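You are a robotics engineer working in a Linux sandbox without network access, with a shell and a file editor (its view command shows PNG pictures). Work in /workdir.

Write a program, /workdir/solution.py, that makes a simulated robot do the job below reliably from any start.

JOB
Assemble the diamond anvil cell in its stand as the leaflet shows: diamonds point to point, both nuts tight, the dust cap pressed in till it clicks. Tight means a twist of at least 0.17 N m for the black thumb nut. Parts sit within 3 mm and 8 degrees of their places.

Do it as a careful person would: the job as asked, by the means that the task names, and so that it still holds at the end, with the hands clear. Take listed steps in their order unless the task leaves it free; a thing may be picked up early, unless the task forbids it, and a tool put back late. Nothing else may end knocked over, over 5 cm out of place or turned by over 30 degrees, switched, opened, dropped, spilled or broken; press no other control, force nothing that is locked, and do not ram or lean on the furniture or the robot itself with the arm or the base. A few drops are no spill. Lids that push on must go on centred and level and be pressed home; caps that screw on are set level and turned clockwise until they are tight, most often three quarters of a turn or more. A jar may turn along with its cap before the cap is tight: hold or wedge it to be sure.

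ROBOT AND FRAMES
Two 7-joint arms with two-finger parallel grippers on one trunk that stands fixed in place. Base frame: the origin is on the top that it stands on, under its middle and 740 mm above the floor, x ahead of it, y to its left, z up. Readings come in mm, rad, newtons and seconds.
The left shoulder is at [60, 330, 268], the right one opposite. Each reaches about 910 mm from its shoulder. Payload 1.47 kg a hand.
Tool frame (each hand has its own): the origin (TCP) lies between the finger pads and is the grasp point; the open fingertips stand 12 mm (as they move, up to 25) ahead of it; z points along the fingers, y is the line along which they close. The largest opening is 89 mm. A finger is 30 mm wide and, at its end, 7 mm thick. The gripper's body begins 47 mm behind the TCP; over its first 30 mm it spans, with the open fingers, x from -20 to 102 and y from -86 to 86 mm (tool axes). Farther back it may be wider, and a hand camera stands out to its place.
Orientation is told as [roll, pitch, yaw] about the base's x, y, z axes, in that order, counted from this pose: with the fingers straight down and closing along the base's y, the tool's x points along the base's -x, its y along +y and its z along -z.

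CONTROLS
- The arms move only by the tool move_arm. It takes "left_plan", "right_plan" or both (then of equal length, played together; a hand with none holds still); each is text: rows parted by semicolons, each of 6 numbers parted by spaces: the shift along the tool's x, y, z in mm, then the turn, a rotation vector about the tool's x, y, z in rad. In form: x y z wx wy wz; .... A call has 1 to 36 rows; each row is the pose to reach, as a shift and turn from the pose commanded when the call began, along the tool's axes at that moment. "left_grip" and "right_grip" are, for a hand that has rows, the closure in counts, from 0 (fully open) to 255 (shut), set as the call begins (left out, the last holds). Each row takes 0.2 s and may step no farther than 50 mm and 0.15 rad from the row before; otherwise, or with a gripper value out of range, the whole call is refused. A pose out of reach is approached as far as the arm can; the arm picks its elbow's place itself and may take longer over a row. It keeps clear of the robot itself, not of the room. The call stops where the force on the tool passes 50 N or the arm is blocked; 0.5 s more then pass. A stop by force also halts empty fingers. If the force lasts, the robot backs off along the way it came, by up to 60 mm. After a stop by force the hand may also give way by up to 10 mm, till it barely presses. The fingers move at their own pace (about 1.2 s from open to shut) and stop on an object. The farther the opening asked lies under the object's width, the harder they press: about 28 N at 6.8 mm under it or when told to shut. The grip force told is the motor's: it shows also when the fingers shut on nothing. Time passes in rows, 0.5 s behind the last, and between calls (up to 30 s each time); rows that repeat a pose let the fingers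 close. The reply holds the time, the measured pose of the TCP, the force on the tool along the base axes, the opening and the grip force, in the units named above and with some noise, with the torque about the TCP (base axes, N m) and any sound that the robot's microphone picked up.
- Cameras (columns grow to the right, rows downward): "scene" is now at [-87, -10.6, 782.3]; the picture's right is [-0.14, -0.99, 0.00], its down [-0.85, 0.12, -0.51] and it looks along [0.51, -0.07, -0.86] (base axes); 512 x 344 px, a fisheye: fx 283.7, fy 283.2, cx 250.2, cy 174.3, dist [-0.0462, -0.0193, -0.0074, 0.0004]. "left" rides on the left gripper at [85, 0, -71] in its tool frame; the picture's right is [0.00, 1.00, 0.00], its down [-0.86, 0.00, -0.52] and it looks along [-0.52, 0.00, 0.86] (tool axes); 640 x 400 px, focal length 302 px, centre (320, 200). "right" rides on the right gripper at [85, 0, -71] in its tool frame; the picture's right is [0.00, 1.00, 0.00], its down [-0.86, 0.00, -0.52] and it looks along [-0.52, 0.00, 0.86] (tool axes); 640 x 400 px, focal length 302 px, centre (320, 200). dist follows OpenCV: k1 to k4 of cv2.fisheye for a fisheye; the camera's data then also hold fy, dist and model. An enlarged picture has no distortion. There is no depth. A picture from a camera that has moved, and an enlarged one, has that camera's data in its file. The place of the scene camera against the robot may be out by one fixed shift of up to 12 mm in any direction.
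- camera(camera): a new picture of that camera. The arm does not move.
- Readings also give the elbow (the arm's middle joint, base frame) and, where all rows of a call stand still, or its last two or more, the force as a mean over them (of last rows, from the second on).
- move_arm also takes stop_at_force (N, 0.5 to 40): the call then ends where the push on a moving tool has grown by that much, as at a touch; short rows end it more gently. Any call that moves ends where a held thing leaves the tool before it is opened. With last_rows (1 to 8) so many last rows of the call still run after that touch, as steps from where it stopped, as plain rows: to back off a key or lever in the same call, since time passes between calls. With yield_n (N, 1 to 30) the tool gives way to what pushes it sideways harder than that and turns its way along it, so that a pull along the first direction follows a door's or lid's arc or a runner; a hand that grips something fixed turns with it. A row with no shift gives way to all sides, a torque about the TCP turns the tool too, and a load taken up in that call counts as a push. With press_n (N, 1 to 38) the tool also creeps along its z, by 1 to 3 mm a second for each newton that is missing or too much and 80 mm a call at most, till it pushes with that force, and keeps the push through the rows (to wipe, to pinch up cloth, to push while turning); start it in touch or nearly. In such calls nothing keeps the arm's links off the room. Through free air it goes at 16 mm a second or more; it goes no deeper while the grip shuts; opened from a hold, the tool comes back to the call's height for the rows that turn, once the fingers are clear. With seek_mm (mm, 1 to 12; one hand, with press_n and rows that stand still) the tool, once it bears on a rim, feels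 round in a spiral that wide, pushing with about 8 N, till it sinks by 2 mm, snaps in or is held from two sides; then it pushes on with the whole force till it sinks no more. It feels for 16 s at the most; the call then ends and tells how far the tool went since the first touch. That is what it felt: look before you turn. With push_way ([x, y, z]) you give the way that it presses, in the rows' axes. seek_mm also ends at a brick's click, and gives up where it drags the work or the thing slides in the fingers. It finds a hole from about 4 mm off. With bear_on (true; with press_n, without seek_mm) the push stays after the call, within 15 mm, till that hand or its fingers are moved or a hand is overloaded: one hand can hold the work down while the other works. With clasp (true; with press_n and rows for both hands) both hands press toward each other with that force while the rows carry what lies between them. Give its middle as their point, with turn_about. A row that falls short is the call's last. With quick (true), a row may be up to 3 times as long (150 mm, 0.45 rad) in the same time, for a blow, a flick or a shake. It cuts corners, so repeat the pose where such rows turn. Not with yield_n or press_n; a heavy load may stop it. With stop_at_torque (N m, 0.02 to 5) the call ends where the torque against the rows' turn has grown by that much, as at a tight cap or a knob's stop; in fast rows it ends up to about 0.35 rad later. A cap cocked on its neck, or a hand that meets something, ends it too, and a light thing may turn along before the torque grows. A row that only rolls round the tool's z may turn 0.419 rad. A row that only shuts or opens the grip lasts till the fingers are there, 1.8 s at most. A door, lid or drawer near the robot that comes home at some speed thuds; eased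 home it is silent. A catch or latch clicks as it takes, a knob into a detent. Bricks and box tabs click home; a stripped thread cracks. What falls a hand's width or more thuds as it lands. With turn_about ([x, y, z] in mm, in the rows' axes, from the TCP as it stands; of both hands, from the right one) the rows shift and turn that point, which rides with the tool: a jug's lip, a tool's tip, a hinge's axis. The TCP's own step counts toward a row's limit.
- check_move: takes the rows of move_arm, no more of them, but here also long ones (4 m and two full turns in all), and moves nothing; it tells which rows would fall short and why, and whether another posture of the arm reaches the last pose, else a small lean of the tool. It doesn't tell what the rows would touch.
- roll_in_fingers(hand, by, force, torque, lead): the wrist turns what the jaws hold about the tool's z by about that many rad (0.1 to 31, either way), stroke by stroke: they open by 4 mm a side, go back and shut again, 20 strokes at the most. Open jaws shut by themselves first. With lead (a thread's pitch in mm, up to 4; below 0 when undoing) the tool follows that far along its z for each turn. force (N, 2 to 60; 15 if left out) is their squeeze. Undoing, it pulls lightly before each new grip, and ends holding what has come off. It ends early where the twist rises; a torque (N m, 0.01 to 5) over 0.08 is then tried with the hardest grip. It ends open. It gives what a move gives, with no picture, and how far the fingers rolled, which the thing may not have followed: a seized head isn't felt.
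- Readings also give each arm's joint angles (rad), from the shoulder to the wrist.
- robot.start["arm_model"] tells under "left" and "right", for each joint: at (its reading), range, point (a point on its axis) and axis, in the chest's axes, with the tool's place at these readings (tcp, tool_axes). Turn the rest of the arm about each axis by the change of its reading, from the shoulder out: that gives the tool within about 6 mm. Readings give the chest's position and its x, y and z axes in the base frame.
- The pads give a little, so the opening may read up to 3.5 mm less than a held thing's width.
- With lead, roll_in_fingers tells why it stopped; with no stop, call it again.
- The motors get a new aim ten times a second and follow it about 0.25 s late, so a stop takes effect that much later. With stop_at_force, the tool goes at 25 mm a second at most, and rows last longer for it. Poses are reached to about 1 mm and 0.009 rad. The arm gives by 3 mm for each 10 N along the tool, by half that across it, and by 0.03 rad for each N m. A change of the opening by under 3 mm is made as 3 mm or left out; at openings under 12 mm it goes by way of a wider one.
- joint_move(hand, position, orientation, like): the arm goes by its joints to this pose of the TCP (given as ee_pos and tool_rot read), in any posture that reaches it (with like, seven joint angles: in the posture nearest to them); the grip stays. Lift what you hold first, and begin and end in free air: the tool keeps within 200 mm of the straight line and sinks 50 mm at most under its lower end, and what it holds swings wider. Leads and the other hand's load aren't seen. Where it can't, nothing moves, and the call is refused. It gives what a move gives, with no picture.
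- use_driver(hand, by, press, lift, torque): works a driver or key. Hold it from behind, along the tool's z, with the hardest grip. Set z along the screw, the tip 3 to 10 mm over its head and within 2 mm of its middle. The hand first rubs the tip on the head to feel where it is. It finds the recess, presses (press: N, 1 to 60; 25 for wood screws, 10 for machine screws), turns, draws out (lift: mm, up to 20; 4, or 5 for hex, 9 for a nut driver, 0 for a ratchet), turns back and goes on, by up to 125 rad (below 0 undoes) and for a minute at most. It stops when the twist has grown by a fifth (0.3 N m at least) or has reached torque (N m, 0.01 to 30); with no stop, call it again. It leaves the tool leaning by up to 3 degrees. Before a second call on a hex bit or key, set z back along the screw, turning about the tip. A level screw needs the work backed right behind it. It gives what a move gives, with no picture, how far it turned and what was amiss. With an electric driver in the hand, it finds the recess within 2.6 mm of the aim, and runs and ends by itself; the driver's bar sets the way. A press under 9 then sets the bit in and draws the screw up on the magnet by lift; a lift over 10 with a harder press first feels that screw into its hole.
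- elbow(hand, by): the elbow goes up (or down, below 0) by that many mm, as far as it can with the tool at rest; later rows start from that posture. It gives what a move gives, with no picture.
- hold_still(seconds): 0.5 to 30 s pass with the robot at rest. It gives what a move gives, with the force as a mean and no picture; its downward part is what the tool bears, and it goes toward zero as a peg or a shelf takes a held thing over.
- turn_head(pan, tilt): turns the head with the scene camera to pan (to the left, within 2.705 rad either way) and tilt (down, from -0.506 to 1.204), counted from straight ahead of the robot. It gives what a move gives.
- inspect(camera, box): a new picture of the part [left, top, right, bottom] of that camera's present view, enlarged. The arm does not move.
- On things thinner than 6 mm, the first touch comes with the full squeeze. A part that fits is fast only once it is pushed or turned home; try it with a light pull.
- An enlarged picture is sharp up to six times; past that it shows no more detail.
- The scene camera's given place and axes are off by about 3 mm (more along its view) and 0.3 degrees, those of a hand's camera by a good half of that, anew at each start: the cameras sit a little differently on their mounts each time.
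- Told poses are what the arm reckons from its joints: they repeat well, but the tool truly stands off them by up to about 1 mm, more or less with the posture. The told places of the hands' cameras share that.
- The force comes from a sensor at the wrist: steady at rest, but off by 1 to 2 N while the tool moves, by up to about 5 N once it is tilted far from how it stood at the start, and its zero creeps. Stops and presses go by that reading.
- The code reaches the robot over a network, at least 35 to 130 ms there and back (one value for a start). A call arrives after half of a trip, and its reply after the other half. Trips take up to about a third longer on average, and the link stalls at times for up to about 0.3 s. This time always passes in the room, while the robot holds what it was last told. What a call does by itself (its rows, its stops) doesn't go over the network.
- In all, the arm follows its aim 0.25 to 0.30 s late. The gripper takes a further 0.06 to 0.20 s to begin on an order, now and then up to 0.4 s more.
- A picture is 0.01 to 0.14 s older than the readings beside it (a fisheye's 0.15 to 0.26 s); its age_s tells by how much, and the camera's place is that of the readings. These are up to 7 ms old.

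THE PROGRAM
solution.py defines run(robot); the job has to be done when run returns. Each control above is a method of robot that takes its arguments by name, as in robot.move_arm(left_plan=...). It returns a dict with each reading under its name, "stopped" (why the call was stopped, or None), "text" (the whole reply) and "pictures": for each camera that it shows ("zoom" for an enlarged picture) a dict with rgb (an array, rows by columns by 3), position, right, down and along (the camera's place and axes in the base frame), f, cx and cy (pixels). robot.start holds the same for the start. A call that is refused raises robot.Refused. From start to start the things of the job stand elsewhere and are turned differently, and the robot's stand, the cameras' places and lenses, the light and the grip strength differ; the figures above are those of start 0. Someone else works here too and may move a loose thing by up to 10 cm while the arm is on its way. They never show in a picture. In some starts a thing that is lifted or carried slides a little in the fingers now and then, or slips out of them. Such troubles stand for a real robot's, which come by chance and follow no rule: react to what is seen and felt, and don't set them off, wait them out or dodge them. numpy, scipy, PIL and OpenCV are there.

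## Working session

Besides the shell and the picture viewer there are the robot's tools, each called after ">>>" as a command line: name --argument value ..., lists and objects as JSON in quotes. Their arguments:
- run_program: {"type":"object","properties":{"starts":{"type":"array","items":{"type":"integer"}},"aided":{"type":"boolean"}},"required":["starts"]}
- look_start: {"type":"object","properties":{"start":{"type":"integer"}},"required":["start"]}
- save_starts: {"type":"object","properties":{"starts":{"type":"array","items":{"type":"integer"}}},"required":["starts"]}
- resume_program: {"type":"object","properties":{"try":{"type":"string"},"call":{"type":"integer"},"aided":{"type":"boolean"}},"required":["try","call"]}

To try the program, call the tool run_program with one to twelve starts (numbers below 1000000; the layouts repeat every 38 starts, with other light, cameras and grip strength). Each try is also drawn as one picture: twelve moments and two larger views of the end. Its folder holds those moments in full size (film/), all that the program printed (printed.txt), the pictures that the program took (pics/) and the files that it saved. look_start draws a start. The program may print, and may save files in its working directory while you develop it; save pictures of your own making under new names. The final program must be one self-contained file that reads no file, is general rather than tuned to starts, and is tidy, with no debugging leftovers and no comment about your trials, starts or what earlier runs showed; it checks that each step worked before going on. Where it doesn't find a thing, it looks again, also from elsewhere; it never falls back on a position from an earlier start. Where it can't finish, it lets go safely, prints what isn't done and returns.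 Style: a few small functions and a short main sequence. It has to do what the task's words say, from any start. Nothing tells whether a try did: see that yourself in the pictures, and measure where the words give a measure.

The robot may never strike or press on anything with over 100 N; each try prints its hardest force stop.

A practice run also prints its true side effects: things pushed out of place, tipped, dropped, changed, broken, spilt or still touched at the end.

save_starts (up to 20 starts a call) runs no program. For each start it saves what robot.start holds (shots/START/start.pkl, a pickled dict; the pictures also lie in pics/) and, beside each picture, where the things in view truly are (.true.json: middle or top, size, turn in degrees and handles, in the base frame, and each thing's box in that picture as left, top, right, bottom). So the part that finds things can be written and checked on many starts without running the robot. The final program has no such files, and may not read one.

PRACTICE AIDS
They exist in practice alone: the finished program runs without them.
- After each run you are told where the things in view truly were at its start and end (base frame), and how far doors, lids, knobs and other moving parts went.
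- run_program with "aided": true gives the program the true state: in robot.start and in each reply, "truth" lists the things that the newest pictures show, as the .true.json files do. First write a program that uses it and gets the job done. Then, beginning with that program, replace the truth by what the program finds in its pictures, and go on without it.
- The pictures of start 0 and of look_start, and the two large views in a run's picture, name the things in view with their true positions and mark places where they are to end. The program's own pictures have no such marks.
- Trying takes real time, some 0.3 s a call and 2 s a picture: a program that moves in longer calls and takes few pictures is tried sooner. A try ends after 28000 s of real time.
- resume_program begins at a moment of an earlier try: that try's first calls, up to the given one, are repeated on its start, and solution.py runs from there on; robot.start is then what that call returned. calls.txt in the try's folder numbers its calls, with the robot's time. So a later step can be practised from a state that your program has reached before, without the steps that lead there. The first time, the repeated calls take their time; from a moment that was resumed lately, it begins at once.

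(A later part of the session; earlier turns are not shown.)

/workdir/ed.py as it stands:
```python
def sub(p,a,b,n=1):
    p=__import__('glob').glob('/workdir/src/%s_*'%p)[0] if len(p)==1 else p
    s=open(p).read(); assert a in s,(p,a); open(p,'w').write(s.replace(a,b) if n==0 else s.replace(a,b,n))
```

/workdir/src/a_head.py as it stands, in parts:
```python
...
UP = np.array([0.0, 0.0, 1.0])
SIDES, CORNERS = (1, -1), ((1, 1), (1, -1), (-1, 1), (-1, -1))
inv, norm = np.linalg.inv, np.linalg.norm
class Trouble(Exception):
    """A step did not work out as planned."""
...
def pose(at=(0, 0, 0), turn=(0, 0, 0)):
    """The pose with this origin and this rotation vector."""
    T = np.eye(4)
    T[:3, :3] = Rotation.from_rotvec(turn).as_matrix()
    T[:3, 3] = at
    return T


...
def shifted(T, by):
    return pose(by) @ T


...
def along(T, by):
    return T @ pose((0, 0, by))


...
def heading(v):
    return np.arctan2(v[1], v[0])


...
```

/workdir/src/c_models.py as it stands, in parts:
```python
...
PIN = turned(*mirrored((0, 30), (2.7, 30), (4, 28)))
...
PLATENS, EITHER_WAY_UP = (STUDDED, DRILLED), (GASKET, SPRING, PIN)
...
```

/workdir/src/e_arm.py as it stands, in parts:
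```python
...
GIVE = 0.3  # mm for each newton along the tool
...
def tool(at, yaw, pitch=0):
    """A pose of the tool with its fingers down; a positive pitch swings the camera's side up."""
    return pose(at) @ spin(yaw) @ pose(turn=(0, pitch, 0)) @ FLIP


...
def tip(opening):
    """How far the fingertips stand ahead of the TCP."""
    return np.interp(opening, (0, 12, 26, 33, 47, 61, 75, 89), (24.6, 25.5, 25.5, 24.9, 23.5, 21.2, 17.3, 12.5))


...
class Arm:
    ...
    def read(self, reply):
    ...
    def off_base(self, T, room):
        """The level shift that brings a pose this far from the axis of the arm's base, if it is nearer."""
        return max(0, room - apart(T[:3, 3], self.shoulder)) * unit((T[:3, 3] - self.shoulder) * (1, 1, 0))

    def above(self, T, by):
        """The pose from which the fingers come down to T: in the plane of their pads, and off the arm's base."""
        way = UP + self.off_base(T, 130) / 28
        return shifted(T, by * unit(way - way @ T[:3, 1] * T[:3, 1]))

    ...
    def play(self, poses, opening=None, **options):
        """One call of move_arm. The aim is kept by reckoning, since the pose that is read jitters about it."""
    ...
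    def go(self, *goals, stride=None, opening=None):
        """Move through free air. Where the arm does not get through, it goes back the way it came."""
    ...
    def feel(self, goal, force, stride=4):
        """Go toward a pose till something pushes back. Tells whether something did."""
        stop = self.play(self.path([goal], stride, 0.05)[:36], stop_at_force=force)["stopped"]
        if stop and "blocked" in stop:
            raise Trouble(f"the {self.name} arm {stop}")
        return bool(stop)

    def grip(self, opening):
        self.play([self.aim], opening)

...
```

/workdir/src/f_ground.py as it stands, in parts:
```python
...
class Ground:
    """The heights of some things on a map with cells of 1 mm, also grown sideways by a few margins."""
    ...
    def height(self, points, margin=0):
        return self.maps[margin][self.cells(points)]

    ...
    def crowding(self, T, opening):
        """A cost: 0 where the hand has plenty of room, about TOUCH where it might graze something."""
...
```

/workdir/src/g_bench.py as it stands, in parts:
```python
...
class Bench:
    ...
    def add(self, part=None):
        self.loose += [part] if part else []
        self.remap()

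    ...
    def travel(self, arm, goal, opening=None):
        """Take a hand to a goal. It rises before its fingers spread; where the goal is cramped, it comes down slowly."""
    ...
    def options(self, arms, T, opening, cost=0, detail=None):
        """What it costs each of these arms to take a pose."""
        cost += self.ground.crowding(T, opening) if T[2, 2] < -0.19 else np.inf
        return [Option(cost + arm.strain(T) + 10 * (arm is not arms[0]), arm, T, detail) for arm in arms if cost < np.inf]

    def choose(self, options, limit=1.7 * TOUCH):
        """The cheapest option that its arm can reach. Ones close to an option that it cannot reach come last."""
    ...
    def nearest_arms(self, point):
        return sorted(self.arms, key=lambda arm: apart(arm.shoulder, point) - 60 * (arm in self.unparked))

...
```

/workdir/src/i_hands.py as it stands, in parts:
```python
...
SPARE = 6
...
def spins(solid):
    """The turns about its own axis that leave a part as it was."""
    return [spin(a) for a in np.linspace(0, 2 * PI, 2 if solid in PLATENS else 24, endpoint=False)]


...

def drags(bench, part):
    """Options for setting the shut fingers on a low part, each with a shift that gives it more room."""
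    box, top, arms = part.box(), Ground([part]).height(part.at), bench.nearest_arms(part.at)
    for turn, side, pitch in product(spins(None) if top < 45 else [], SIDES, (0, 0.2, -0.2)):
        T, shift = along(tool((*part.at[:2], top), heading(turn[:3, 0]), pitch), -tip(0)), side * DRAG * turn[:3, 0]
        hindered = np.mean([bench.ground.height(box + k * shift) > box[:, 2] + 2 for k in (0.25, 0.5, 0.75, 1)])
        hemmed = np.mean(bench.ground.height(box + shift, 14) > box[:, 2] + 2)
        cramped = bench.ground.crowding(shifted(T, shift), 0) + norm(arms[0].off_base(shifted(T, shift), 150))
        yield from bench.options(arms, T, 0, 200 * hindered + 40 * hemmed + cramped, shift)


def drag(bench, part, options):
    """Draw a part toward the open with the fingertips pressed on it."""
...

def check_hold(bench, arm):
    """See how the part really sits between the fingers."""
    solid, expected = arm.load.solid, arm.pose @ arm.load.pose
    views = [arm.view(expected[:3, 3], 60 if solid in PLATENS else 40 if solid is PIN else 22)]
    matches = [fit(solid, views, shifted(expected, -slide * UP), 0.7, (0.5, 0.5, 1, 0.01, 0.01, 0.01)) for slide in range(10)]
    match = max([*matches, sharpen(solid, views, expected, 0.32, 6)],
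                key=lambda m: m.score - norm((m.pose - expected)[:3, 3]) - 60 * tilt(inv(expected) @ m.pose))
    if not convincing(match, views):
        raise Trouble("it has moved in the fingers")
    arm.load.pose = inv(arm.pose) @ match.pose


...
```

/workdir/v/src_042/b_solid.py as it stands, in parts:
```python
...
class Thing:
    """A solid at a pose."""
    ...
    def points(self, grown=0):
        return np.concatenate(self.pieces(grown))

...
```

```bash
cd /workdir && cat src/f_ground.py src/g_bench.py src/j_main.py src/c_models.py
```

```text
# ---------------------------------------------------------------- room for the hand

TOUCH = 30


@lru_cache(None)
def hand_points(opening):
    """Points on the fingers, and points on the rest of the gripper, its camera and the wrist."""
    blocks = fingers(opening) + [(8, 0, 28, 52, -125, -47), (72, 0, 38, 18, -100, -47)]
    wrist = [circle(0, 0, z, 38 if z > -150 else 50)[:, 0] for z in range(-80, -320, -14)]
    return skin(blocks[:4], 3.5), np.concatenate([skin(blocks[4:], 12), *wrist])


class Ground:
    """The heights of some things on a map with cells of 1 mm, also grown sideways by a few margins."""
    CORNER, SIZE = np.array([-250, -850]), np.array([1100, 1600])

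    def __init__(self, things):
        heights = np.zeros(self.SIZE, np.float32)
        for piece in sorted([p for thing in things for p in thing.pieces()], key=lambda p: p[:, 2].max()):
            cv2.fillConvexPoly(heights, cv2.convexHull(np.int32(self.cells(piece)[::-1]).T), piece[:, 2].max())
        self.maps = {margin: cv2.dilate(heights, disc(margin)) for margin in (0, 1, 3, 5, 14)}

    def cells(self, points):
        return tuple(np.clip((points[..., k] - self.CORNER[k] + 0.5).astype(int), 0, self.SIZE[k] - 1) for k in (0, 1))

    def height(self, points, margin=0):
        return self.maps[margin][self.cells(points)]

    def gap(self, points, margin):
        return (points[..., 2] - self.height(points, margin)).min()

    def crowding(self, T, opening):
        """A cost: 0 where the hand has plenty of room, about TOUCH where it might graze something."""
        tips, rest = (apply(T, points) for points in hand_points(round(opening)))
        if self.gap(tips, 0) < -12 or self.gap(rest, 3) < 0:
            return np.inf
        wishes = (tips, 1, 1, 2, TOUCH), (tips, 3, 2, 2, 1.5), (rest, 5, 4, 10, TOUCH), (rest, 14, 15, 10, 1.5)
        return sum(weight * np.tanh(max(0, wish - self.gap(points, margin)) / scale)
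                   for points, margin, wish, scale, weight in wishes)

    def free_spots(self, near, room):
        """Level places with about this much room round them, and their costs."""
        points = grid((290, -80, 0), 330, 2)
        points[..., 2] = heights = self.height(points)
        level = (self.height(points, 3) == heights) & ((heights == 0) | (abs(heights - 8) < 0.1))
        cost = np.maximum(room - 2 * ndimage.distance_transform_edt(level), 0) ** 2 / 60
        cost += norm(points - near, axis=-1) / 300 + TOUCH * (abs(points[..., :2] - (280, -90)) > (130, 230)).any(-1)
        return [(-value, point) for value, point in peaks(-cost, points, 8, 70)]

    def drape(self, views, picture, rises=(0,)):
        """A grid of points just over the ground, and the mean there of a picture that is made from each view."""
        points, total, count = grid((280, -110, 0), 420, 2)[80:], 0, len(rises)
        points[..., 2] = ndimage.grey_opening(self.height(points), 11) + 7
        for view, layer in product(views, [points + rise * UP for rise in rises]):
            total += view.covers(layer) * view.sample(view.project(layer), np.float32(picture(view)))
            count += view.covers(layer)
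        return points, ndimage.gaussian_filter(total / count / (1 + ((points[..., 0] - 280) / 280) ** 6), 2)


# ---------------------------------------------------------------- the bench

PARKED = {"left": tool((330, 330, 280), PI), "right": tool((330, -500, 320), PI)}
LOOKOUTS = {"left": [tool((400, 110, 300), PI, 0.2), tool((290, 60, 300), PI), tool((260, 10, 300), PI / 2)],
            "right": [tool((420, -260, 300), PI, 0.2), tool((290, -240, 300), PI), tool((260, -170, 300), -PI / 2)]}
SMALL_PART, TALLEST_PART, TALLEST_THING = 24, 96, 320
Option = namedtuple("Option", "cost arm pose detail")


class Bench:
    """Both arms, and what is known about the things in front of them."""

    def __init__(self, robot):
        self.arms = [Arm(robot, name) for name in ("left", "right")]
        self.unparked, self.surveys, self.lost = set(self.arms), 0, True
        self.boards, self.scenery, self.loose, self.done, self.fastened = [], [], [], [], []
        self.stand = self.ground = self.step = None
        self.first_views, self.spent_grasps, self.examined, self.misses = [], [], [], []

    @property
    def seat(self):
        return self.stand @ self.step.pose

    @property
    def cell(self):
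        return [Thing(STAND, self.stand)] + [Thing(step.solid, self.stand @ step.pose) for step in self.done]

    @property
    def closed(self):
        return any(step.solid is DRILLED for step in self.done)

    def remap(self):
        self.ground = Ground(self.boards + self.scenery + self.cell + self.loose)

    def add(self, part=None):
        self.loose += [part] if part else []
        self.remap()

    def use(self, arm):
        """Park every arm but this one."""
        for other in [a for a in self.arms if a in self.unparked and a is not arm]:
            other.go(*self.route(other, PARKED[other.name]))
            other.way_back = []
        self.unparked = {arm}

    def clearances(self, arm, poses):
        """The least heights of the tool at these poses. A part is carried low, so that it cannot fall far."""
        points = np.concatenate([*hand_points(round(arm.opening)), *([arm.load.box()] if arm.load else hand_points(20))])
        swept = np.array([apply(T, points) - T[2, 3] * UP for T in poses])
        heights, unknown = self.ground.height(swept, 14), SMALL_PART if arm.load and not self.lost else TALLEST_PART
        return (np.maximum(heights * (heights < TALLEST_THING), unknown) - swept[..., 2]).max(1) + 14 + 15 * arm.knocks

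    def route(self, arm, goal):
        """Up, out, across and down to a goal, over everything on the way."""
        if self.ground is None:
            return [goal]
        out, back = (arm.way_out(T)[:1 + (between(arm.aim, goal) > 150)] for T in (arm.aim, goal))
        poses = [out[0], *arm.path(out[1:] + back[::-1], arm.stride)]
        levels = ndimage.maximum_filter1d(self.clearances(arm, poses), 3)
        levels = np.minimum(np.maximum.accumulate(levels), np.maximum.accumulate(levels[::-1])[::-1])
        levels = np.maximum(levels, min(arm.aim[2, 3], goal[2, 3]) if arm.load else [T[2, 3] for T in poses])
        return [moved_to(T, (*T[:2, 3], level)) for T, level in zip(poses, levels)] + [goal]

    def travel(self, arm, goal, opening=None):
        """Take a hand to a goal. It rises before its fingers spread; where the goal is cramped, it comes down slowly."""
        self.use(arm)
        route, cramped = self.route(arm, goal), self.ground and self.ground.crowding(goal, opening or arm.opening) > 1
        if (opening or 0) > arm.opening + 3:
            arm.go(route[0])
        arm.go(*route[:-1] if cramped else route, opening=opening)
        arm.way_back = route[-2:len(route) // 3:-1]
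        if cramped:
            arm.go(goal, stride=8)

    def options(self, arms, T, opening, cost=0, detail=None):
        """What it costs each of these arms to take a pose."""
        cost += self.ground.crowding(T, opening) if T[2, 2] < -0.19 else np.inf
        return [Option(cost + arm.strain(T) + 10 * (arm is not arms[0]), arm, T, detail) for arm in arms if cost < np.inf]

    def choose(self, options, limit=1.7 * TOUCH):
        """The cheapest option that its arm can reach. Ones close to an option that it cannot reach come last."""
        options, missed = sorted((o for o in options if o.cost < limit), key=lambda o: o.cost), []
        for closeness, option in product((1, 0.25), options):
            if len(missed) < 200 and not any(o.arm is option.arm and alike(o.pose, option.pose, closeness) for o in missed):
                self.use(option.arm)
                if option.arm.can(*self.route(option.arm, option.arm.above(option.pose, 30)), option.pose):
                    return option
                missed.append(option)
        raise Trouble("there is no room for the hand")

    def nearest_arms(self, point):
        return sorted(self.arms, key=lambda arm: apart(arm.shoulder, point) - 60 * (arm in self.unparked))

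    def viewpoints(self, arms, point, earlier):
        """Options for a free sight of a point, at a good angle to an earlier view."""
        for arm, swing, (slant, pitch), distance in product(arms, np.arange(-2.4, 2.5, 0.4),
                                                            ((0.5, 0), (0.3, -0.3), (0.25, -0.5)), (240, 300)):
            T = viewpoint(point, distance, arm.outward(point) + swing + 0.2 * np.sin(self.surveys), slant, pitch)
            sight = unit(apply(T, LENS) - point)
            hidden = self.ground.gap(point + np.outer(np.arange(14, 200, 2), sight), 1) < 0
            angles = [np.arccos(min(1, sight @ unit(view.camera[:3, 3] - point))) for view in earlier]
            cost = 3 * hidden - pitch + distance / 60 + 6 * sum(abs(a - 0.72) for a in angles) + 10 * (arm is not arms[0])
            yield from self.options([arm], T, WIDE_OPEN, cost + 0.4 * abs(abs(swing) - 0.8))

    def look(self, point, half):
        """Two enlarged views of a point, from different sides."""
        views, arms = [], self.nearest_arms(point)
        for _ in range(2):
            option = self.choose(self.viewpoints(arms, point, views))
            self.travel(option.arm, option.pose, WIDE_OPEN)
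            views.append(option.arm.view(point, half))
            views[-1].blockers = [thing for thing in self.boards + self.cell + self.loose if apart(thing.at, point) < 150]
        return views

    def look_round(self):
        """Views of the whole bench: by turns from the first places, to see what has changed, and from fresh ones."""
        views, phase = [], 2.4 * self.surveys * (self.surveys % 2)
        change = pose((25 * np.cos(phase) - 25, 50 * np.sin(phase), 0), (0, 0, 0.4 * np.sin(2 * phase)))
        self.surveys += 1
        for arm in self.arms:
            for T in LOOKOUTS[arm.name]:
                self.travel(arm, T @ change, WIDE_OPEN)
                views.append(arm.view())
        return views


# ---------------------------------------------------------------- the job

THREAD_PITCH, NUT_TWIST, CAP_PUSH = 1, 0.25, 38
TRIES, KNOCKS = 40, 4


def in_its_seat(bench, part):
    """Whether a part stands squarely in its seat; a nut or the cap may still stand proud."""
    off = inv(bench.seat) @ part.pose
    upright = abs(off[2, 2]) if part.solid in EITHER_WAY_UP else off[2, 2]
    square = part.solid not in PLATENS or abs(off[1, 0]) < 0.06
    return square and upright > np.cos(0.1) and norm(off[:2, 3]) < 2.3 and -2.3 < off[2, 3] < PROUD.get(part.solid, 0) + 2.3


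def screw(arm, travel):
    """Turn the nut between the fingers down by so many mm at the most. Tells whether it got tight."""
    left, arm.load = 2 * PI * travel / THREAD_PITCH, None
    while left > 0.5:
        reply = arm.read(arm.robot.roll_in_fingers(hand=arm.name, by=min(left, 31), lead=THREAD_PITCH, torque=NUT_TWIST))
        if reply["stopped"]:
            return "torque asked for" in reply["stopped"]
        left -= max(reply["fingers rolled"], 1)
    return False


def place(bench):
    """Look at the present step's part: tick it off if it sits in its place, else bring it nearer to that."""
    part = next_part(bench)
    if not in_its_seat(bench, part) and norm(part.at - bench.seat[:3, 3]) < 15:
        follow_stand(bench, bench.look(bench.stand[:3, 3] + 40 * UP, 65))
    seated, proud = in_its_seat(bench, part), part.at[2] - bench.seat[2, 3]
    if seated and (part.solid is not NUT or proud < 1.8):
        bench.done.append(bench.step)
        bench.remap()
        return
    if not seated and sum(norm(part.at - at) < 8 for at in bench.misses) > 1 and (options := list(drags(bench, part))):
        return drag(bench, part, options)
    arm, direct = (take_hold if seated else pick_up)(bench, part)
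    if not seated:
        (insert if direct else set_down)(bench, arm)
    if direct and part.solid is NUT:
        screw(arm, (proud if seated else PROUD[NUT]) - 0.4)
        bench.add(Thing(NUT, bench.seat))
    let_go(bench, arm)


def tighten(bench):
    """Tighten a nut. Both are run down first, since one alone would rock the platen on the diamonds."""
    follow_stand(bench, bench.look(bench.stand[:3, 3] + 70 * UP, 60))
    arm, square = take_hold(bench, Thing(NUT, bench.seat))
    if square and screw(arm, 2.5):
        bench.fastened.append(bench.step)
    arm.load = None
    let_go(bench, arm)


def press_home(bench):
    """Press on the cap with shut fingers, and listen for its click."""
    follow_stand(bench, bench.look(bench.stand[:3, 3] + 70 * UP, 60))
    top = bench.seat[:3, 3] + (9.3 + tip(0)) * UP
    _, arm, T, _ = bench.choose([option for turn in spins(CAP)
                                 for option in bench.options(bench.nearest_arms(top), moved_to(turn @ FLIP, top), 0)])
    bench.travel(arm, shifted(T, 20 * UP), 0)
    if not arm.feel(shifted(T, -5 * UP), 3, 2) or arm.pose[2, 3] > top[2] + 5:
        raise Trouble("the fingers did not come down on it")
    arm.play([arm.aim] * 16, press_n=CAP_PUSH)
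    if not arm.heard_click:
        arm.play([along(arm.aim, 2)] * 4)
    arm.play(arm.path([along(arm.aim, -40)], 8, 0.1))
    if any(arm.heard_click for arm in bench.arms):
        bench.fastened.append(bench.step)


JOB = [*[(place, step) for step in STEPS[:-1]], *[(tighten, step) for step in STEPS[-3:-1]],
       (place, STEPS[-1]), (press_home, STEPS[-1])]


def outstanding(bench):
    return [(action, step) for action, step in JOB if step not in (bench.done if action is place else bench.fastened)]


def attempt(robot, bench, action):
    """Tells whether an action went without trouble. After a trouble the bench has to be looked over afresh."""
    try:
        action(bench)
        return True
    except (Trouble, robot.Refused) as trouble:
        print(f"{KINDS[bench.step.solid].name}: {trouble}")
        bench.lost = True
        return False


def withdraw(bench):
    empty_hands(bench)
    bench.use(None)


def run(robot):
    bench, tries = Bench(robot), {}
    while left := outstanding(bench):
        tries = {job: tries.get(job, 0) + (job == left[0]) for job in left}
        if tries[left[0]] > TRIES or sum(arm.knocks for arm in bench.arms) > KNOCKS:
            break
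        action, bench.step = left[0]
        attempt(robot, bench, survey if bench.lost else action)
    if not any(attempt(robot, bench, withdraw) for _ in range(3)):
        print("Not done: the hands are not clear")
    for action, step in left:
        print("Not done:", action.__name__.replace("_", " "), KINDS[step.solid].name)


def turned(*outline, marks=()):
    return Solid([(0, 0, outline)], marks=marks)


def post(x, y, r, top, foot=8):
    return x, y, [(0, top), (r, top), (r, foot), (0, foot)]


def mirrored(*upper):
    """An outline whose lower half mirrors this upper half."""
    return [*upper, *[(r, -z) for r, z in upper[::-1]]]


STUD_X, PIN_XY = 34, 16.5
PIN_HOLES = [circle(s * PIN_XY, s * PIN_XY, 12, 4.3) for s in SIDES]
GUIDES = Solid([], [*[(s * 51, 0, 3, 16, 19, 25) for s in SIDES], *[(s * 35, t * 30, 7, 3, 19, 25) for s, t in CORNERS]],
               [*[line((s * 45.5, -16, 22.5), (s * 45.5, 16, 22.5)) for s in SIDES],
                *[line((s * 28, t * 24.5, 22.5), (s * 42, t * 24.5, 22.5)) for s, t in CORNERS]])
STAND = Solid([], [(0, 0, 69.5, 49.5, 0, 18), *GUIDES.blocks])
STUDDED = Solid([(s * STUD_X, 0, [(0, 76.3), (2, 76.3), (2.9, 75.3), (2.9, 12), (0, 12)]) for s in SIDES],
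                [(0, 0, 45, 24, 0, 12)], [circle(0, 0, 12, 11.3), *PIN_HOLES])
DRILLED = Solid([], [(0, 0, 45, 24, 0, 12)],
                [circle(0, 0, 12, 4.85), *[circle(s * STUD_X, 0, 12, 3.65) for s in SIDES], *PIN_HOLES])
ROCKER = turned((0, 3), (8.35, 3), (8.35, 5.3), (9, 6), (11, 6), (11, -4.8), (9.8, -6), (0, -6))
ANVIL = turned(*mirrored((0, 7), (7, 7), (8, 6)), marks=[circle(0, 0, 7.05, 5.85)])
GASKET = turned(*mirrored((0, 0.1), (3.5, 0.1), (3.5, 1.9), (8.35, 1.9), (8.35, 5.8), (9.55, 7.1), (11.7, 7.1), (12, 6.6)))
SPRING = turned(*mirrored((3.45, 3.5), (4.35, 4.5), (7.8, 4.5)), marks=[circle(0, 0, s * 1.5, 7.8) for s in SIDES])
NUT = turned((3.35, 6.4), (4.35, 7.5), (12.2, 7.5), (12.5, 7), (12.5, -2.2), (12.2, -2.7), (7, -2.7), (7, -7.5),
             (4.35, -7.5), (3.35, -6.4))
CAP = turned((0, 9.3), (7.5, 9.3), (9, 7.8), (9, -3.3), (4.7, -3.3), (4.7, -8.2), (3.7, -9.3), (0, -9.3))
PIN = turned(*mirrored((0, 30), (2.7, 30), (4, 28)))

PIN_HOLDERS, CAP_CUP = [(64, 72), (64, 24)], (-48, -72)
ANVIL_BOARD = Solid([*[post(x, y, 7.3, 22) for x, y in PIN_HOLDERS], post(*CAP_CUP, 9, 16), post(8, 24, 9, 12),
                     *[post(x, y, 2.5, 16) for x in (8, 64) for y in (-24, -72)]], [(0, 0, 100, 100, 0, 8)])
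PLATEN_BOARD = Solid([], [(0, 0, 100, 65, 0, 8)])
BASKET = Solid([], [(0, 0, 150, 115, 0, 90)])
LEAFLET_RIM = Solid(marks=[line((0, -210, 0), (0, 210, 0)), *[line((0, s * 210, 0), (110, s * 210, 180)) for s in SIDES]])
LEAFLET = Solid([], [(x, 0, half, 214, 1.3 * (x - half), 1.6 * (x + half) + 2)
                     for half, places in ((1, range(1, 16, 2)), (4, range(20, 200, 8))) for x in places])
CART = Solid([post(-88.7, -186.4, 21, 166, 0)], [(175, -330, 275, 150, 0, 115), (0, -165, 450, 17, 0, 1)])
ROBOT = Solid([*[post(60, s * 330, r, top, 0) for s in SIDES for r, top in ((64, 12), (46, 330))], post(0, 0, 55, 700, 0)])

# width: between the fingers; band: the stretch of its axis that they can grip; bite: how much of that is free at its seat;
# run: how far it slides to its seat; steady: the tilt from which it drops back upright;
# score: the least that its edges score in a picture; colours: see View.tints.
Kind = namedtuple("Kind", "name width band bite run steady score colours")
GOLD, STEEL = (0.17, -0.45, 0.3), (0.02, 0.06, -0.7)
KINDS = {
    STUDDED: Kind("studded platen", 48, (0, 12), 7, 6, 0.15, 70, []),
    DRILLED: Kind("drilled platen", 48, (0, 12), 9, 31, 0.15, 70, []),
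    ROCKER: Kind("brass rocker", 22, (-4.8, 6), 6, 4, 0.6, 36, [(0.26, -0.69, -0.28)]),
    ANVIL: Kind("diamond anvil", 16, (-6, 6), 6, 5, 0.5, 26, [STEEL, GOLD]),
    GASKET: Kind("copper gasket", 24, (-6.6, 6.6), 9, 7, 0.6, 45, [(0.62, -0.57, -0.52)]),
    PIN: Kind("guide pin", 8, (-28, 28), 10, 9, 0, 15, []),
    SPRING: Kind("spring stack", 15.6, (-4.5, 4.5), 6.5, 19, 0.6, 26, [(-0.19, 0.41, -1.0)]),
    NUT: Kind("thumb nut", 25, (-2.2, 7), 8, 9, 0.4, 40, [(0.04, 0.06, -1.15)]),
    CAP: Kind("dust cap", 18, (-3.3, 7.8), 7, 6, 0.18, 20, [(1.03, -0.06, -0.36)]),
}
PLATENS, EITHER_WAY_UP = (STUDDED, DRILLED), (GASKET, SPRING, PIN)
PROUD = {NUT: 6.5, CAP: 1.4}  # how far over its seat a part stands before it is screwed or pressed home

# The leaflet's steps: each part and its seat in the stand's frame.
STEPS = [
    Thing(STUDDED, pose((0, 0, 19))),
    Thing(ROCKER, pose((0, 0, 33))),
    Thing(ANVIL, pose((0, 0, 43))),
    Thing(GASKET, pose((0, 0, 52))),
    Thing(ANVIL, pose((0, 0, 61)) @ FLIP),
    *[Thing(PIN, pose((s * PIN_XY, s * PIN_XY, 52))) for s in SIDES],
    Thing(DRILLED, pose((0, 0, 65))),
    *[Thing(SPRING, pose((s * STUD_X, 0, 81.5))) for s in SIDES],
    *[Thing(NUT, pose((s * STUD_X, 0, 93.9))) for s in SIDES],
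    Thing(CAP, pose((0, 0, 80.5))),
]
```

```bash
cd /workdir && cat x7.py t50.py drop.py mk.sh rep && cat devlib.py
```

```text
# experiment: drag every part once, knock over a pin
def run(robot):
    global SPY
    SPY=robot=Spy(robot); b=Bench(robot); b.step=STEPS[0]
    def job(b):
        part=next_part(b); a=part.at; w=list(drags(b,part))
        if not w:
            arm,_=pick_up(b,part); spot=b.ground.free_spots(arm.pose[:3,3],70)[0][1]
            T=tool(spot+68*UP,arm.outward(spot),-.7); b.travel(arm,shifted(T,20*UP)); arm.feel(shifted(T,-20*UP),3); arm.load=None; let_go(b,arm); raise Trouble('toppled')
        drag(b,part,w); s=(b.loose[-1].at-a)/.75; p=b.loose.pop(); b.remap(); p=examine(b,[p.solid],p.at,p.pose)
        say('DRAGGED',nm(part.solid),show(part.pose),'shift',s,'moved',p and p.at-a,p and show(p.pose)); b.add(p)
        if not p: raise Trouble('lost')
    for k in 7,7,0,2,8,5,5:
        b.step=STEPS[k]
        if b.lost: attempt(robot,b,survey)
        hide=[]
        same=sorted([p for p in b.loose if p.solid is b.step.solid],key=lambda p:abs(p.pose[2,2]))
        def next_part(b):
            p=same[0]; b.loose.remove(p); b.remap(); p=examine(b,[p.solid],p.at,p.pose)
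            if not p: raise Trouble('gone')
            return p
        if same: attempt(robot,b,job)
from dev import *
import re
for s,k in (123,56),(125,52),(117,74),(118,99),(124,75):
    run='042_start%d'%s; d=K(run,k); L=open('runs/%s/log.txt'%run).read(); call=int(re.findall(r'== step.*?call (\d+)',L[:L.index('examine k%d '%k)])[-1])
    b=fake_bench(run,call); part=unpk([d['found']])[0]; b.loose=[p for p in b.loose if norm(p.at-part.at)>10]; b.remap(); t=time.time()
    o=b.choose(drags(b,part),9999); print(s,call,'drag %.1f'%o.cost,o.arm.name,o.pose[:3,3],np.degrees(lean_and_yaw(o.pose)[0]),o.detail,'%.1fs'%(time.time()-t))
    for f in 0,.5,1:
        try: g=b.choose(grasps(b,Thing(part.solid,shifted(part.pose,f*o.detail)),PITCHES),999); print('    ',f,'%.1f'%g.cost,g.detail[0].width)
        except Trouble: print('    ',f,'none')

RNG=np.random.default_rng(int(time.time()*1000)%2**31); DROPS={}; CUR=[None]; SHIFT=[STEPS[RNG.integers(13)]]
TRIES=24
@around(Arm,'follow')
def _(old,arm,poses,opening=None):
    if arm.load and len(poses)>6 and DROPS.get(CUR[0],0)>0 and RNG.random()<len(poses)/20:
        DROPS[CUR[0]]-=1; k=int(RNG.integers(1,min(len(poses)-3,30))); w=arm.opening
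        arm.play(poses[:k]); arm.play(poses[k:k+4],w+12); arm.grip(0); say('  DROP at',poses[k+1][:3,3])
        return 'dropped'
    return old(arm,poses,opening)
@around(G,'attempt')
def _(old,robot,bench,action):
    CUR[0]=bench.step
    if action is place and bench.step in SHIFT:
        SHIFT.clear(); bench.stand=shifted(bench.stand@spin(.2),(12,-10,0)); bench.remap(); say('!! SHIFT')
    return old(robot,bench,action)
for k in (5+RNG.integers(2),*RNG.choice(13,5,replace=False)): DROPS[STEPS[k]]=1
#!/bin/bash
# usage: mk.sh [extra files]: core sources + extras -> solution.py
cd /workdir; cat src/[a-z]_*.py "$@" > solution.py; python3 -m py_compile solution.py
#!/bin/bash
cd /workdir; ./sm $1; for d in runs/$1_*; do echo "$d: $(grep -c 'torque asked' $d/log.txt) tight, $(grep -c snap $d/log.txt) snap, leant $(grep -c 'leant' $d/log.txt), thud $(grep -c thud $d/log.txt) | $(grep '^!!' $d/log.txt | sed -E 's/stopped in row.*left the tool.*/slip/; s/!! //' | uniq -c | sed -E 's/^ +//' | tr '\n' ';' | cut -c1-330)"; done

import pickle,time,sys,traceback
np.set_printoptions(precision=1, suppress=True, linewidth=170)
LOG=[]; OUT=open('log.txt','w'); SPY=None; T0=time.time()
import builtins
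def say(*a): builtins.print(*a,file=OUT,flush=True)
_print=print
def print(*a,**k):
    if k: _print(*a,**k)
    else: say('!!',*a)
def extras(r): return {k:v for k,v in r.items() if v is not None and v!='row 1' and 'joints allow' not in k and not k.startswith(('left_','right_','truth','pict','text','chest','head','stopped in','stops so far','hardest')) and k!='t'}
class Spy:
    def __init__(s,robot): s.robot=robot; s.start=robot.start; s.Refused=robot.Refused; s.truth=robot.start.get('truth',[]); s.n=0; s.t=0
    def __getattr__(s,k):
        f=getattr(s.robot,k)
        def g(**kw):
            r=f(**kw); s.n+=1; s.last=r; s.t=r.get('t',s.t)
            if r.get('pictures'): s.truth=r.get('truth',s.truth)
            o={a:b for a,b in kw.items() if 'plan' not in a and 'grip' not in a and a!='push_way'}
            if k=='check_move':
                if 'fall short' in r['text']: say('      no:',r['text'][:140].replace('\n',' '))
            elif k not in('camera','inspect','elbow') and (extras(r) or o):
                h=kw.get('hand') or ('left' if 'left_plan' in kw else 'right'); e=extras(r)
                if 'changed by as much' in e.get('stopped',''): e['stopped']='touch'
                say('      #%d'%s.n,k,o,r[h+'_ee_pos'],'F',r[h+'_force'],'w',r[h+'_gripper_width'],e)
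            return r
        return g
def keep(tag,views,**kw):
    LOG.append(tag); pickle.dump(dict(tag=tag,truth=SPY.truth,views=[dict(png=cv2.imencode('.png',v.rgb.astype('u1'))[1],clear=cv2.imencode('.png',v.clear)[1],f=v.f,middle=v.middle,told=v.told,camera=v.camera,white=v.arm.white,blk=pk(v.blockers)) for v in views],**kw),open('k_%03d_%s.pkl'%(len(LOG),tag.replace(' ','_')),'wb'))
    return len(LOG)
def nm(s): return [k for k,v in globals().items() if v is s and k.isupper()][0]
def pk(things): return [(nm(t.solid),t.pose) for t in things]
def show(T): return '%s t%.0f h%.0f'%(T[:3,3],np.degrees(tilt(T)),np.degrees(heading(T[:3,2] if .05<tilt(T)<3.1 else T[:3,0])))
def vs_truth(solid,T):
    w=KINDS[solid].name.split()[0 if solid in PLATENS else -1]; c=apply(T,(0,0,38 if solid is STUDDED else 6 if solid is DRILLED else 1 if solid is ANVIL else 0))
    t=min([t for t in SPY.truth if w in t['name'] and 'size' in t and 'board' not in t['name'] and 'leaflet' not in t['name']],key=lambda t:norm(c-t['centre']),default=None)
    return 'err %s true t%d'%(c-t['centre'],t['tilt']) if t else ''
def around(owner,name):
    def deco(f):
        old=owner[name] if isinstance(owner,dict) else getattr(owner,name)
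        new=lambda *a,**k:f(old,*a,**k)
        if isinstance(owner,dict): owner[name]=new
        else: setattr(owner,name,new)
    return deco
G=globals(); SEEN=[]
@around(G,'convincing')
def _(old,m,views):
    r=old(m,views); SEEN.append((m,r,views)); return r
def seen(): return ' '.join('%s:%.0f/%.2f%s'%(nm(m.solid),m.score,m.share,'' if r else 'x') for m,r,_ in SEEN)
@around(G,'examine')
def _(old,bench,solids,point,expected=None):
    SEEN.clear(); r=old(bench,solids,point,expected)
    n=keep('ex',SEEN[0][2],point=point,expected=expected,matches=[(nm(m.solid),m.pose) for m,_,_ in SEEN],found=r and pk([r])[0])
    say('  examine k%d'%n,point,'->',r and '%s %s %s'%(nm(r.solid),show(r.pose),vs_truth(r.solid,r.pose)),'|',seen()); return r
@around(G,'check_hold')
def _(old,bench,arm):
    SEEN.clear(); a=arm.load.pose
    try: return old(bench,arm)
    finally:
        b=arm.load.pose; n=SEEN and keep('held',SEEN[0][2],hand=arm.pose,before=a,after=b,solid=nm(arm.load.solid),width=arm.opening)
        say('  in hand k%s'%n,b[:3,3]-a[:3,3],np.degrees(rotvec(b@inv(a))),vs_truth(arm.load.solid,arm.pose@b),seen())
@around(G,'follow_stand')
def _(old,bench,views):
    a=bench.stand; n=keep('stand',views,stand=a,done=len(bench.done)); old(bench,views); say('  stand k%d'%n,bench.stand[:3,3]-a[:3,3],'%.2f'%np.degrees(rotvec(bench.stand@inv(a))[2]))
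@around(Bench,'look_round')
def _(old,bench):
    v=old(bench); say('look round k%d'%keep('over',v,things=pk(bench.boards+bench.scenery+bench.loose),stand=bench.stand,done=len(bench.done))); return v
@around(G,'calibrate')
def _(old,bench,arm):
    old(bench,arm); say('mount',arm.name,arm.mount[:3,3],rotvec(arm.mount)*1000,show(bench.stand))
@around(Bench,'choose')
def _(old,bench,options,*a):
    t=time.process_time(); o=old(bench,options,*a); who=sys._getframe(2).f_code.co_name
    if who!='look' or o.cost>8:
        d=' hold phi %.0f at %s w%.0f direct %s'%(180-np.degrees(tilt(o.detail[0].pose)),inv(o.detail[0].pose)[:3,3],o.detail[0].width,o.detail[1]) if who=='take_hold' else ''
        say('   ',who,o.arm.name,'cost %.1f'%o.cost,o.pose[:3,3],'lean',np.degrees(lean_and_yaw(o.pose)[0][:2]),'yaw %.0f'%np.degrees(lean_and_yaw(o.pose)[1]),d,'%.0fs'%(time.process_time()-t))
    return o
@around(G,'attempt')
def _(old,robot,bench,action):
    def act(bench):
        say('== step' if action is not survey else '--',STEPS.index(bench.step) if action is place else action.__name__,nm(bench.step.solid),'call',SPY.n,'t',SPY.t,'real %.0f cpu %.0f'%(time.time()-T0,time.process_time()))
        pickle.dump(dict(boards=pk(bench.boards),scenery=pk(bench.scenery),loose=pk(bench.loose),done=len(bench.done),dones=[STEPS.index(s) for s in bench.done],step=STEPS.index(bench.step),stand=bench.stand,arms=[(a.mount,a.white) for a in bench.arms]),open('state_%04d.pkl'%SPY.n,'wb'))
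        return action(bench)
    return old(robot,bench,act)
@around(G,'run')
def _(old,robot):
    global SPY
    SPY=Spy(robot)
    try: old(SPY)
    except Exception: say(traceback.format_exc()); _print('CRASH')
    say('end t',SPY.t,'real %.0f cpu %.0f'%(time.time()-T0,time.process_time()))
```

```bash
cd /workdir && export OMP_NUM_THREADS=1 OPENBLAS_NUM_THREADS=1 && python3 - <<'E'
from ed import sub
s=open('src/i_hands.py').read()
a=s.index('def drags'); b=s.index('def check_hold')
new='''def nudges(bench, part):
    """Options for setting the shut fingers behind a low part, or on a pin, each with a shift that gives it more room."""
    box, arms = part.box(), bench.nearest_arms(part.at)
    top = np.array([*part.at[:2], Ground([part]).height(part.at)])
    for turn, side, pitch in product(spins(None) if top[2] < 45 else [], SIDES, (0, 0.2, -0.2)):
        way, shift = side * turn[:3, 0], side * turn[:3, 0] * (50 if part.solid in PLATENS else 24)
        at = top if part.solid is PIN else top - 6 * UP - (max((top - box) @ way) + 18) * way
        T = along(tool(at, heading(turn[:3, 0]), pitch), -tip(0))
        hindered = np.mean([bench.ground.height(box + k * shift) > box[:, 2] + 2 for k in (0.25, 0.5, 0.75, 1)])
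        hemmed = np.mean(bench.ground.height(box + shift, 14) > box[:, 2] + 2)
        cramped = bench.ground.crowding(shifted(T, shift), 0) + norm(arms[0].off_base(shifted(T, shift), 150))
        yield from bench.options(arms, T, 0, 200 * hindered + 40 * hemmed + cramped, shift)


def nudge(bench, part, options):
    """Slide a part that the fingers cannot get round toward the open."""
    bench.misses = []
    _, arm, T, shift = bench.choose(options)
    reach_down(bench, arm, part, T, 0)
    if part.solid is PIN:
        arm.feel(shifted(T, -8 * UP), 3)
        arm.play([shifted(arm.aim, -5 * GIVE * UP)] * 2)
    arm.feel(shifted(arm.aim, shift), 15)
    arm.go(arm.above(arm.aim, 30), stride=8)
    bench.add(Thing(part.solid, shifted(part.pose, 0.75 * shift)))


'''
open('src/i_hands.py','w').write(s[:a]+new+s[b:])
E
grep -n "GIVE" src/*.py; cat ed.py
```

```text
src/e_arm.py:7:GIVE = 0.3  # mm for each newton along the tool
src/i_hands.py:147:        arm.play([shifted(arm.aim, -5 * GIVE * UP)] * 2)
def sub(p,a,b,n=1):
    p=__import__('glob').glob('/workdir/src/%s_*'%p)[0] if len(p)==1 else p
    s=open(p).read(); assert a in s,(p,a); open(p,'w').write(s.replace(a,b) if n==0 else s.replace(a,b,n))
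```

```bash
cd /workdir && export OMP_NUM_THREADS=1 OPENBLAS_NUM_THREADS=1 && python3 - <<'E'
from ed import sub
sub('i','''def take_hold(bench, part):''','''def reach_down(bench, arm, part, T, opening):
    """Bring the fingers over a part, then slowly down to a pose."""
    bench.travel(arm, arm.above(T, max(30, part.points()[:, 2].max() + 40 - T[2, 3])), opening)
    arm.feel(T, 5)
    if norm(arm.pose[:3, 3] - T[:3, 3]) > 2.5:
        arm.go(arm.above(arm.aim, 20), stride=8)
        raise Trouble("the fingers did not get down to it")


def take_hold(bench, part):''')
sub('i','''    bench.travel(arm, arm.above(T, max(30, part.points()[:, 2].max() + 40 - T[2, 3])), hold.width + SPARE)
    arm.feel(T, 5)
    if norm(arm.pose[:3, 3] - T[:3, 3]) > 2.5:
        arm.go(arm.above(arm.aim, 20), stride=8)
        raise Trouble("the fingers did not get down to it")
    arm.grip(0)''','''    reach_down(bench, arm, part, T, hold.width + SPARE)
    arm.grip(0)''')
sub('i','at = top if part.solid is PIN','at = top + 4 * UP if part.solid is PIN')
sub('i','''        arm.feel(shifted(T, -8 * UP), 3)
        arm.play([shifted(arm.aim, -5 * GIVE * UP)] * 2)''','''        arm.feel(shifted(T, -20 * UP), 3)
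        arm.play([shifted(arm.aim, -1.5 * UP)] * 2)''')
sub('i','DRAG = 24\n','')
sub('e','GIVE = 0.3  # mm for each newton along the tool\n','')
sub('j','list(drags(bench','list(nudges(bench')
sub('j','return drag(bench','return nudge(bench')
E
sed -i 's/drags(/nudges(/; s/drag(b/nudge(b/; s/for k in 7,7,0,2,8,5,5/for k in 7,7,0,1,3,5,5/' x7.py; sed -i 's/drags(/nudges(/' t50.py
./mk.sh && python3 smoke.py && python3 t50.py; cat src/h_survey.py
```

```text
long lines [] 1566
done 13 3 41s
123 531 drag 4.7 right [316.13   4.83  36.53] [0. 0. 0.] [-16.97 -16.97   0.  ] 0.2s
     0 39.5 8
     0.5 14.2 8
     1 13.9 8
125 435 drag 34.0 right [396.31 -53.27  36.57] [-8.1 -8.1  0. ] [-16.97  16.97  -0.  ] 0.1s
     0 58.8 60.0
     0.5 35.1 60.0
     1 19.0 8
117 637 drag -0.1 left [316.23 110.86  38.22] [-9.92  5.73  0.  ] [-25.  -43.3   0. ] 0.2s
     0 37.8 48
     0.5 3.6 48
     1 -0.3 48
118 905 drag 19.8 right [206.23 -21.93  30.85] [ -0.   -11.46   0.  ] [50.  0.  0.] 0.2s
     0 none
     0.5 38.3 48
     1 32.6 48
124 656 drag 32.7 right [ 474.89 -117.39   36.61] [-5.73 -9.92  0.  ] [-20.78  12.    -0.  ] 0.1s
     0 45.0 8
     0.5 29.0 60.0
     1 28.2 8


# ---------------------------------------------------------------- finding things

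def find_stand(bench, views):
    match = find_level(STAND, [view.without(bench.boards, 0) for view in views], (290, -60), 230, PI / 2)
    if match.share < 0.5:
        raise Trouble("the stand is not in sight")
    turned_round = bench.stand is not None and match.pose[:3, 0] @ bench.stand[:3, 0] < 0
    bench.stand = match.pose @ spin(PI * turned_round)


def calibrate(bench, arm):
    centre, views = bench.stand[:3, 3] + 25 * UP, []
    for swing, distance, slant in ((0, 320, 0.25), (0.9, 210, 0.3), (1.75, 320, 0.55), (2.6, 210, 0.5),
                                   (-0.9, 210, 0.5), (-1.75, 320, 0.55), (-2.6, 210, 0.3)):
        options = [Option(-share - way / 600, arm, viewpoint(centre, way, arm.outward(centre) + share * swing, slant), None)
                   for share, way in product((1, 0.75, 0.5, 0), (distance, 210))]
        bench.travel(arm, bench.choose(options).pose)
        views.append(arm.view(centre, 62))
    bench.stand = fit_mount(arm, views, bench.stand)


def find_furniture(bench, views):
    """The two boards, and the things round the bench that the hands must keep off."""
    found = bench.cell

    def add(solid, centre, reach, swing):
        match = find_level(solid, [view.without(found, 0) for view in views], centre[:2], reach, swing)
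        found.append(Thing(solid, match.pose))
        return [found[-1]] if match.share > 0.35 else []

    boards = add(ANVIL_BOARD, (300, -270), 150, 0.3) + add(PLATEN_BOARD, (300, 100), 160, 0.4)
    if len(boards) < 2:
        raise Trouble("the boards are not in sight")
    basket = add(BASKET, apply(boards[0].pose, (170, 610, 0)), 70, 0.4)
    leaflet = [Thing(LEAFLET, rim.pose) for rim in add(LEAFLET_RIM, apply(boards[0].pose, (175, 230, 0)), 70, 0.3)]
    bench.boards, bench.scenery = boards, [*basket, *leaflet, Thing(CART, boards[0].pose), Thing(ROBOT, pose())]


def table_colour(bench, views):
    plans = [view.without(bench.boards + bench.scenery + bench.cell).plan(np.array([250, -50, 0.0]), 160, 4) for view in views]
    return np.median(np.concatenate([colours[seen] for colours, seen in plans]), 0)


def follow_stand(bench, views):
    """Bring the stand's pose up to date, by its guides or by the uppermost platen in it."""
    mark = ([Thing(GUIDES, pose())] + [step for step in bench.done if step.solid in PLATENS])[-1]
    guess = shifted(bench.stand, -bench.stand[2, 3] * UP) @ mark.pose
    match = best(fit(mark.solid, views, guess, slack, (5, 5, 0.02, 1e-5, 1e-5, 0.1)) for slack in (1, 3))
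    if match.share < 0.5:
        raise Trouble("the stand is not where it was")
    bench.stand = match.pose @ inv(mark.pose)
    bench.remap()


def examine(bench, solids, point, expected=None):
    """Look closely for a part of one of these kinds that is not known yet."""
    half, reach = (28, 9) if KINDS[solids[0]].colours else (62, 15)
    views = bench.look(point, half)
    matches = [find_part(solid, views, point, reach) for solid in solids]
    perch = np.array([*point[:2], bench.ground.height(point, 5) + 7])
    if 6 < perch[2] - point[2] < 30 and not any(convincing(match, views) for match in matches):
        matches += [find_part(solid, views, perch, reach) for solid in solids if solid is not PIN]
    if expected is not None:
        matches.append(fit(solids[0], views, expected, 1))
    matches += [fit(solid, views, best(matches).pose, 1) for solid in solids if solid in PLATENS]
    match = best(m for m in matches if convincing(m, views))
    if match and not any(t.solid is match.solid and norm(t.at - match.pose[:3, 3]) < 6 for t in bench.loose + bench.cell):
        return Thing(match.solid, match.pose)


def blobs(bench, views, colours):
    """Small patches of these colours, plainest first."""
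    points, share = bench.ground.drape(views, lambda view: blots(view, bench.boards + bench.cell, colours)
                                       * (0.4 + 0.6 * view.without(bench.scenery).clear))
    ring = ndimage.percentile_filter(share, 80, footprint=disc(11) - np.pad(disc(10), 1))
    return [point for value, point in peaks(ndimage.gaussian_filter(share - 0.9 * ring, 2), points, 12, 20) if value > 0.08]


def strays(bench, views, size, rises=(0,)):
    """Patches of about this size whose edges were not there at first, then ones that the ground does not explain."""
    known = bench.loose + bench.cell[1:] + bench.scenery
    (points, now), (_, before) = (bench.ground.drape([view.without(known, 1) for view in seen], texture, rises)
                                  for seen in (views, bench.first_views))
    steps = ndimage.morphological_gradient(bench.ground.height(points), 7) > 0
    for usual, count in (before, 3), (steps * 1.0, 6):
        odd = ndimage.gaussian_filter(np.maximum(now - ndimage.grey_dilation(usual, 3), 0), size / 8)
        yield [point for value, point in peaks(odd, points, count, 20 + size / 2) if value > 2.4 / size]


def hunches(bench, views, solid):
    """Points at which a part may lie, likeliest first."""
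    new, odd = strays(bench, views, 24 if KINDS[solid].colours else 60)
    views = [view.without(bench.loose + [t for t in bench.cell if not t.solid.blocks]) for view in views]
    if solid is PIN:
        standing = next(strays(bench, views, 24, (5, 20, 35, 50)))
        in_holders = apply(bench.boards[0].pose, [(*holder, 12) for holder in PIN_HOLDERS])
        in_cell = [apply(bench.stand, (s * 20, 0, 35)) for s in SIDES if bench.done]
        yield from [*new[:1], *standing[:2], *in_holders, *new[1:], *in_cell, *odd]
    elif solid in PLATENS:
        hidden = bench.scenery + bench.cell
        for _ in range(6):
            views = [view.without(hidden) for view in views]
            T = search(DRILLED, views, attitudes(DRILLED), np.array([280.0, 60, 4]), 240, [-4, 0, 4], 2.5)[0]
            hidden = [Thing(DRILLED, T)]
            yield from [T[:3, 3], *new]
    else:
        coloured = blobs(bench, views, KINDS[solid].colours)
        yield from coloured[:2] + new + coloured[2:] + odd


def take_stock(bench, views):
    """Look for every part that is still needed and whose place is not known."""
    def missing(solid):
        return sum(s.solid is solid for s in STEPS) > sum(t.solid is solid for t in bench.done + bench.loose)

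    def untried(point):
        known = [part.at for part in bench.loose]
        known += [at for when, kinds, at in bench.examined if kinds == family and bench.surveys - when < 2]
        return all(norm(point - at) > 13 for at in known)

    small = CAP, ROCKER, GASKET, SPRING, NUT, ANVIL
    if bench.loose + bench.done and missing(bench.step.solid):
        bench.add(examine(bench, [bench.step.solid], bench.seat[:3, 3] + 4 * UP, bench.seat))
    for family in PLATENS, (PIN,), small:
        for solid in filter(missing, family):
            for point in islice(filter(untried, hunches(bench, views, solid)), 7):
                bench.examined.append((bench.surveys, family, point))
                if part := examine(bench, family, point):
                    bench.examined.pop()
                    bench.add(part)
                if not missing(solid):
                    break


def doubt_cell(bench):
    """Untick the parts that stand free in the open cell, so that they are looked at again."""
    covered = any(apart(part.at, bench.stand[:3, 3]) < 40 for part in bench.loose) or bench.closed
    if not covered and any(part.solid is bench.step.solid for part in bench.loose):
        for step in [s for s in STEPS[:5] if s in bench.done][-1:] + [s for s in bench.done if s.solid is PIN]:
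            bench.done.remove(step)
            bench.add(Thing(step.solid, bench.stand @ step.pose))


def survey(bench):
    empty_hands(bench)
    views = bench.look_round()
    find_stand(bench, views)
    if not bench.boards:
        for arm in reversed(bench.arms):
            calibrate(bench, arm)
        find_furniture(bench, views)
        bench.first_views = views
        for arm in bench.arms:
            arm.white = table_colour(bench, [view for view in views if view.arm is arm])
    bench.remap()
    take_stock(bench, views)
    doubt_cell(bench)
    bench.lost = False


def next_part(bench):
    """The loose part that suits the present step best, freshly seen from near by."""
    def effort(part):
        upended = 0 if part.solid in EITHER_WAY_UP else tilt(part.pose @ bench.step.pose)
        return apart(part.at, bench.seat[:3, 3]) > 60, round(upended / 0.2), apart(part.at, bench.seat[:3, 3])

    part = min((part for part in bench.loose if part.solid is bench.step.solid), key=effort, default=None)
    if part:
        bench.loose.remove(part)
        bench.remap()
        part = examine(bench, [part.solid], part.at, part.pose)
    if not part:
        raise Trouble("it is not in sight")
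    return part
```

```bash
cd /workdir && ./mk.sh devlib.py x7.py
```

```text
(no output)
```

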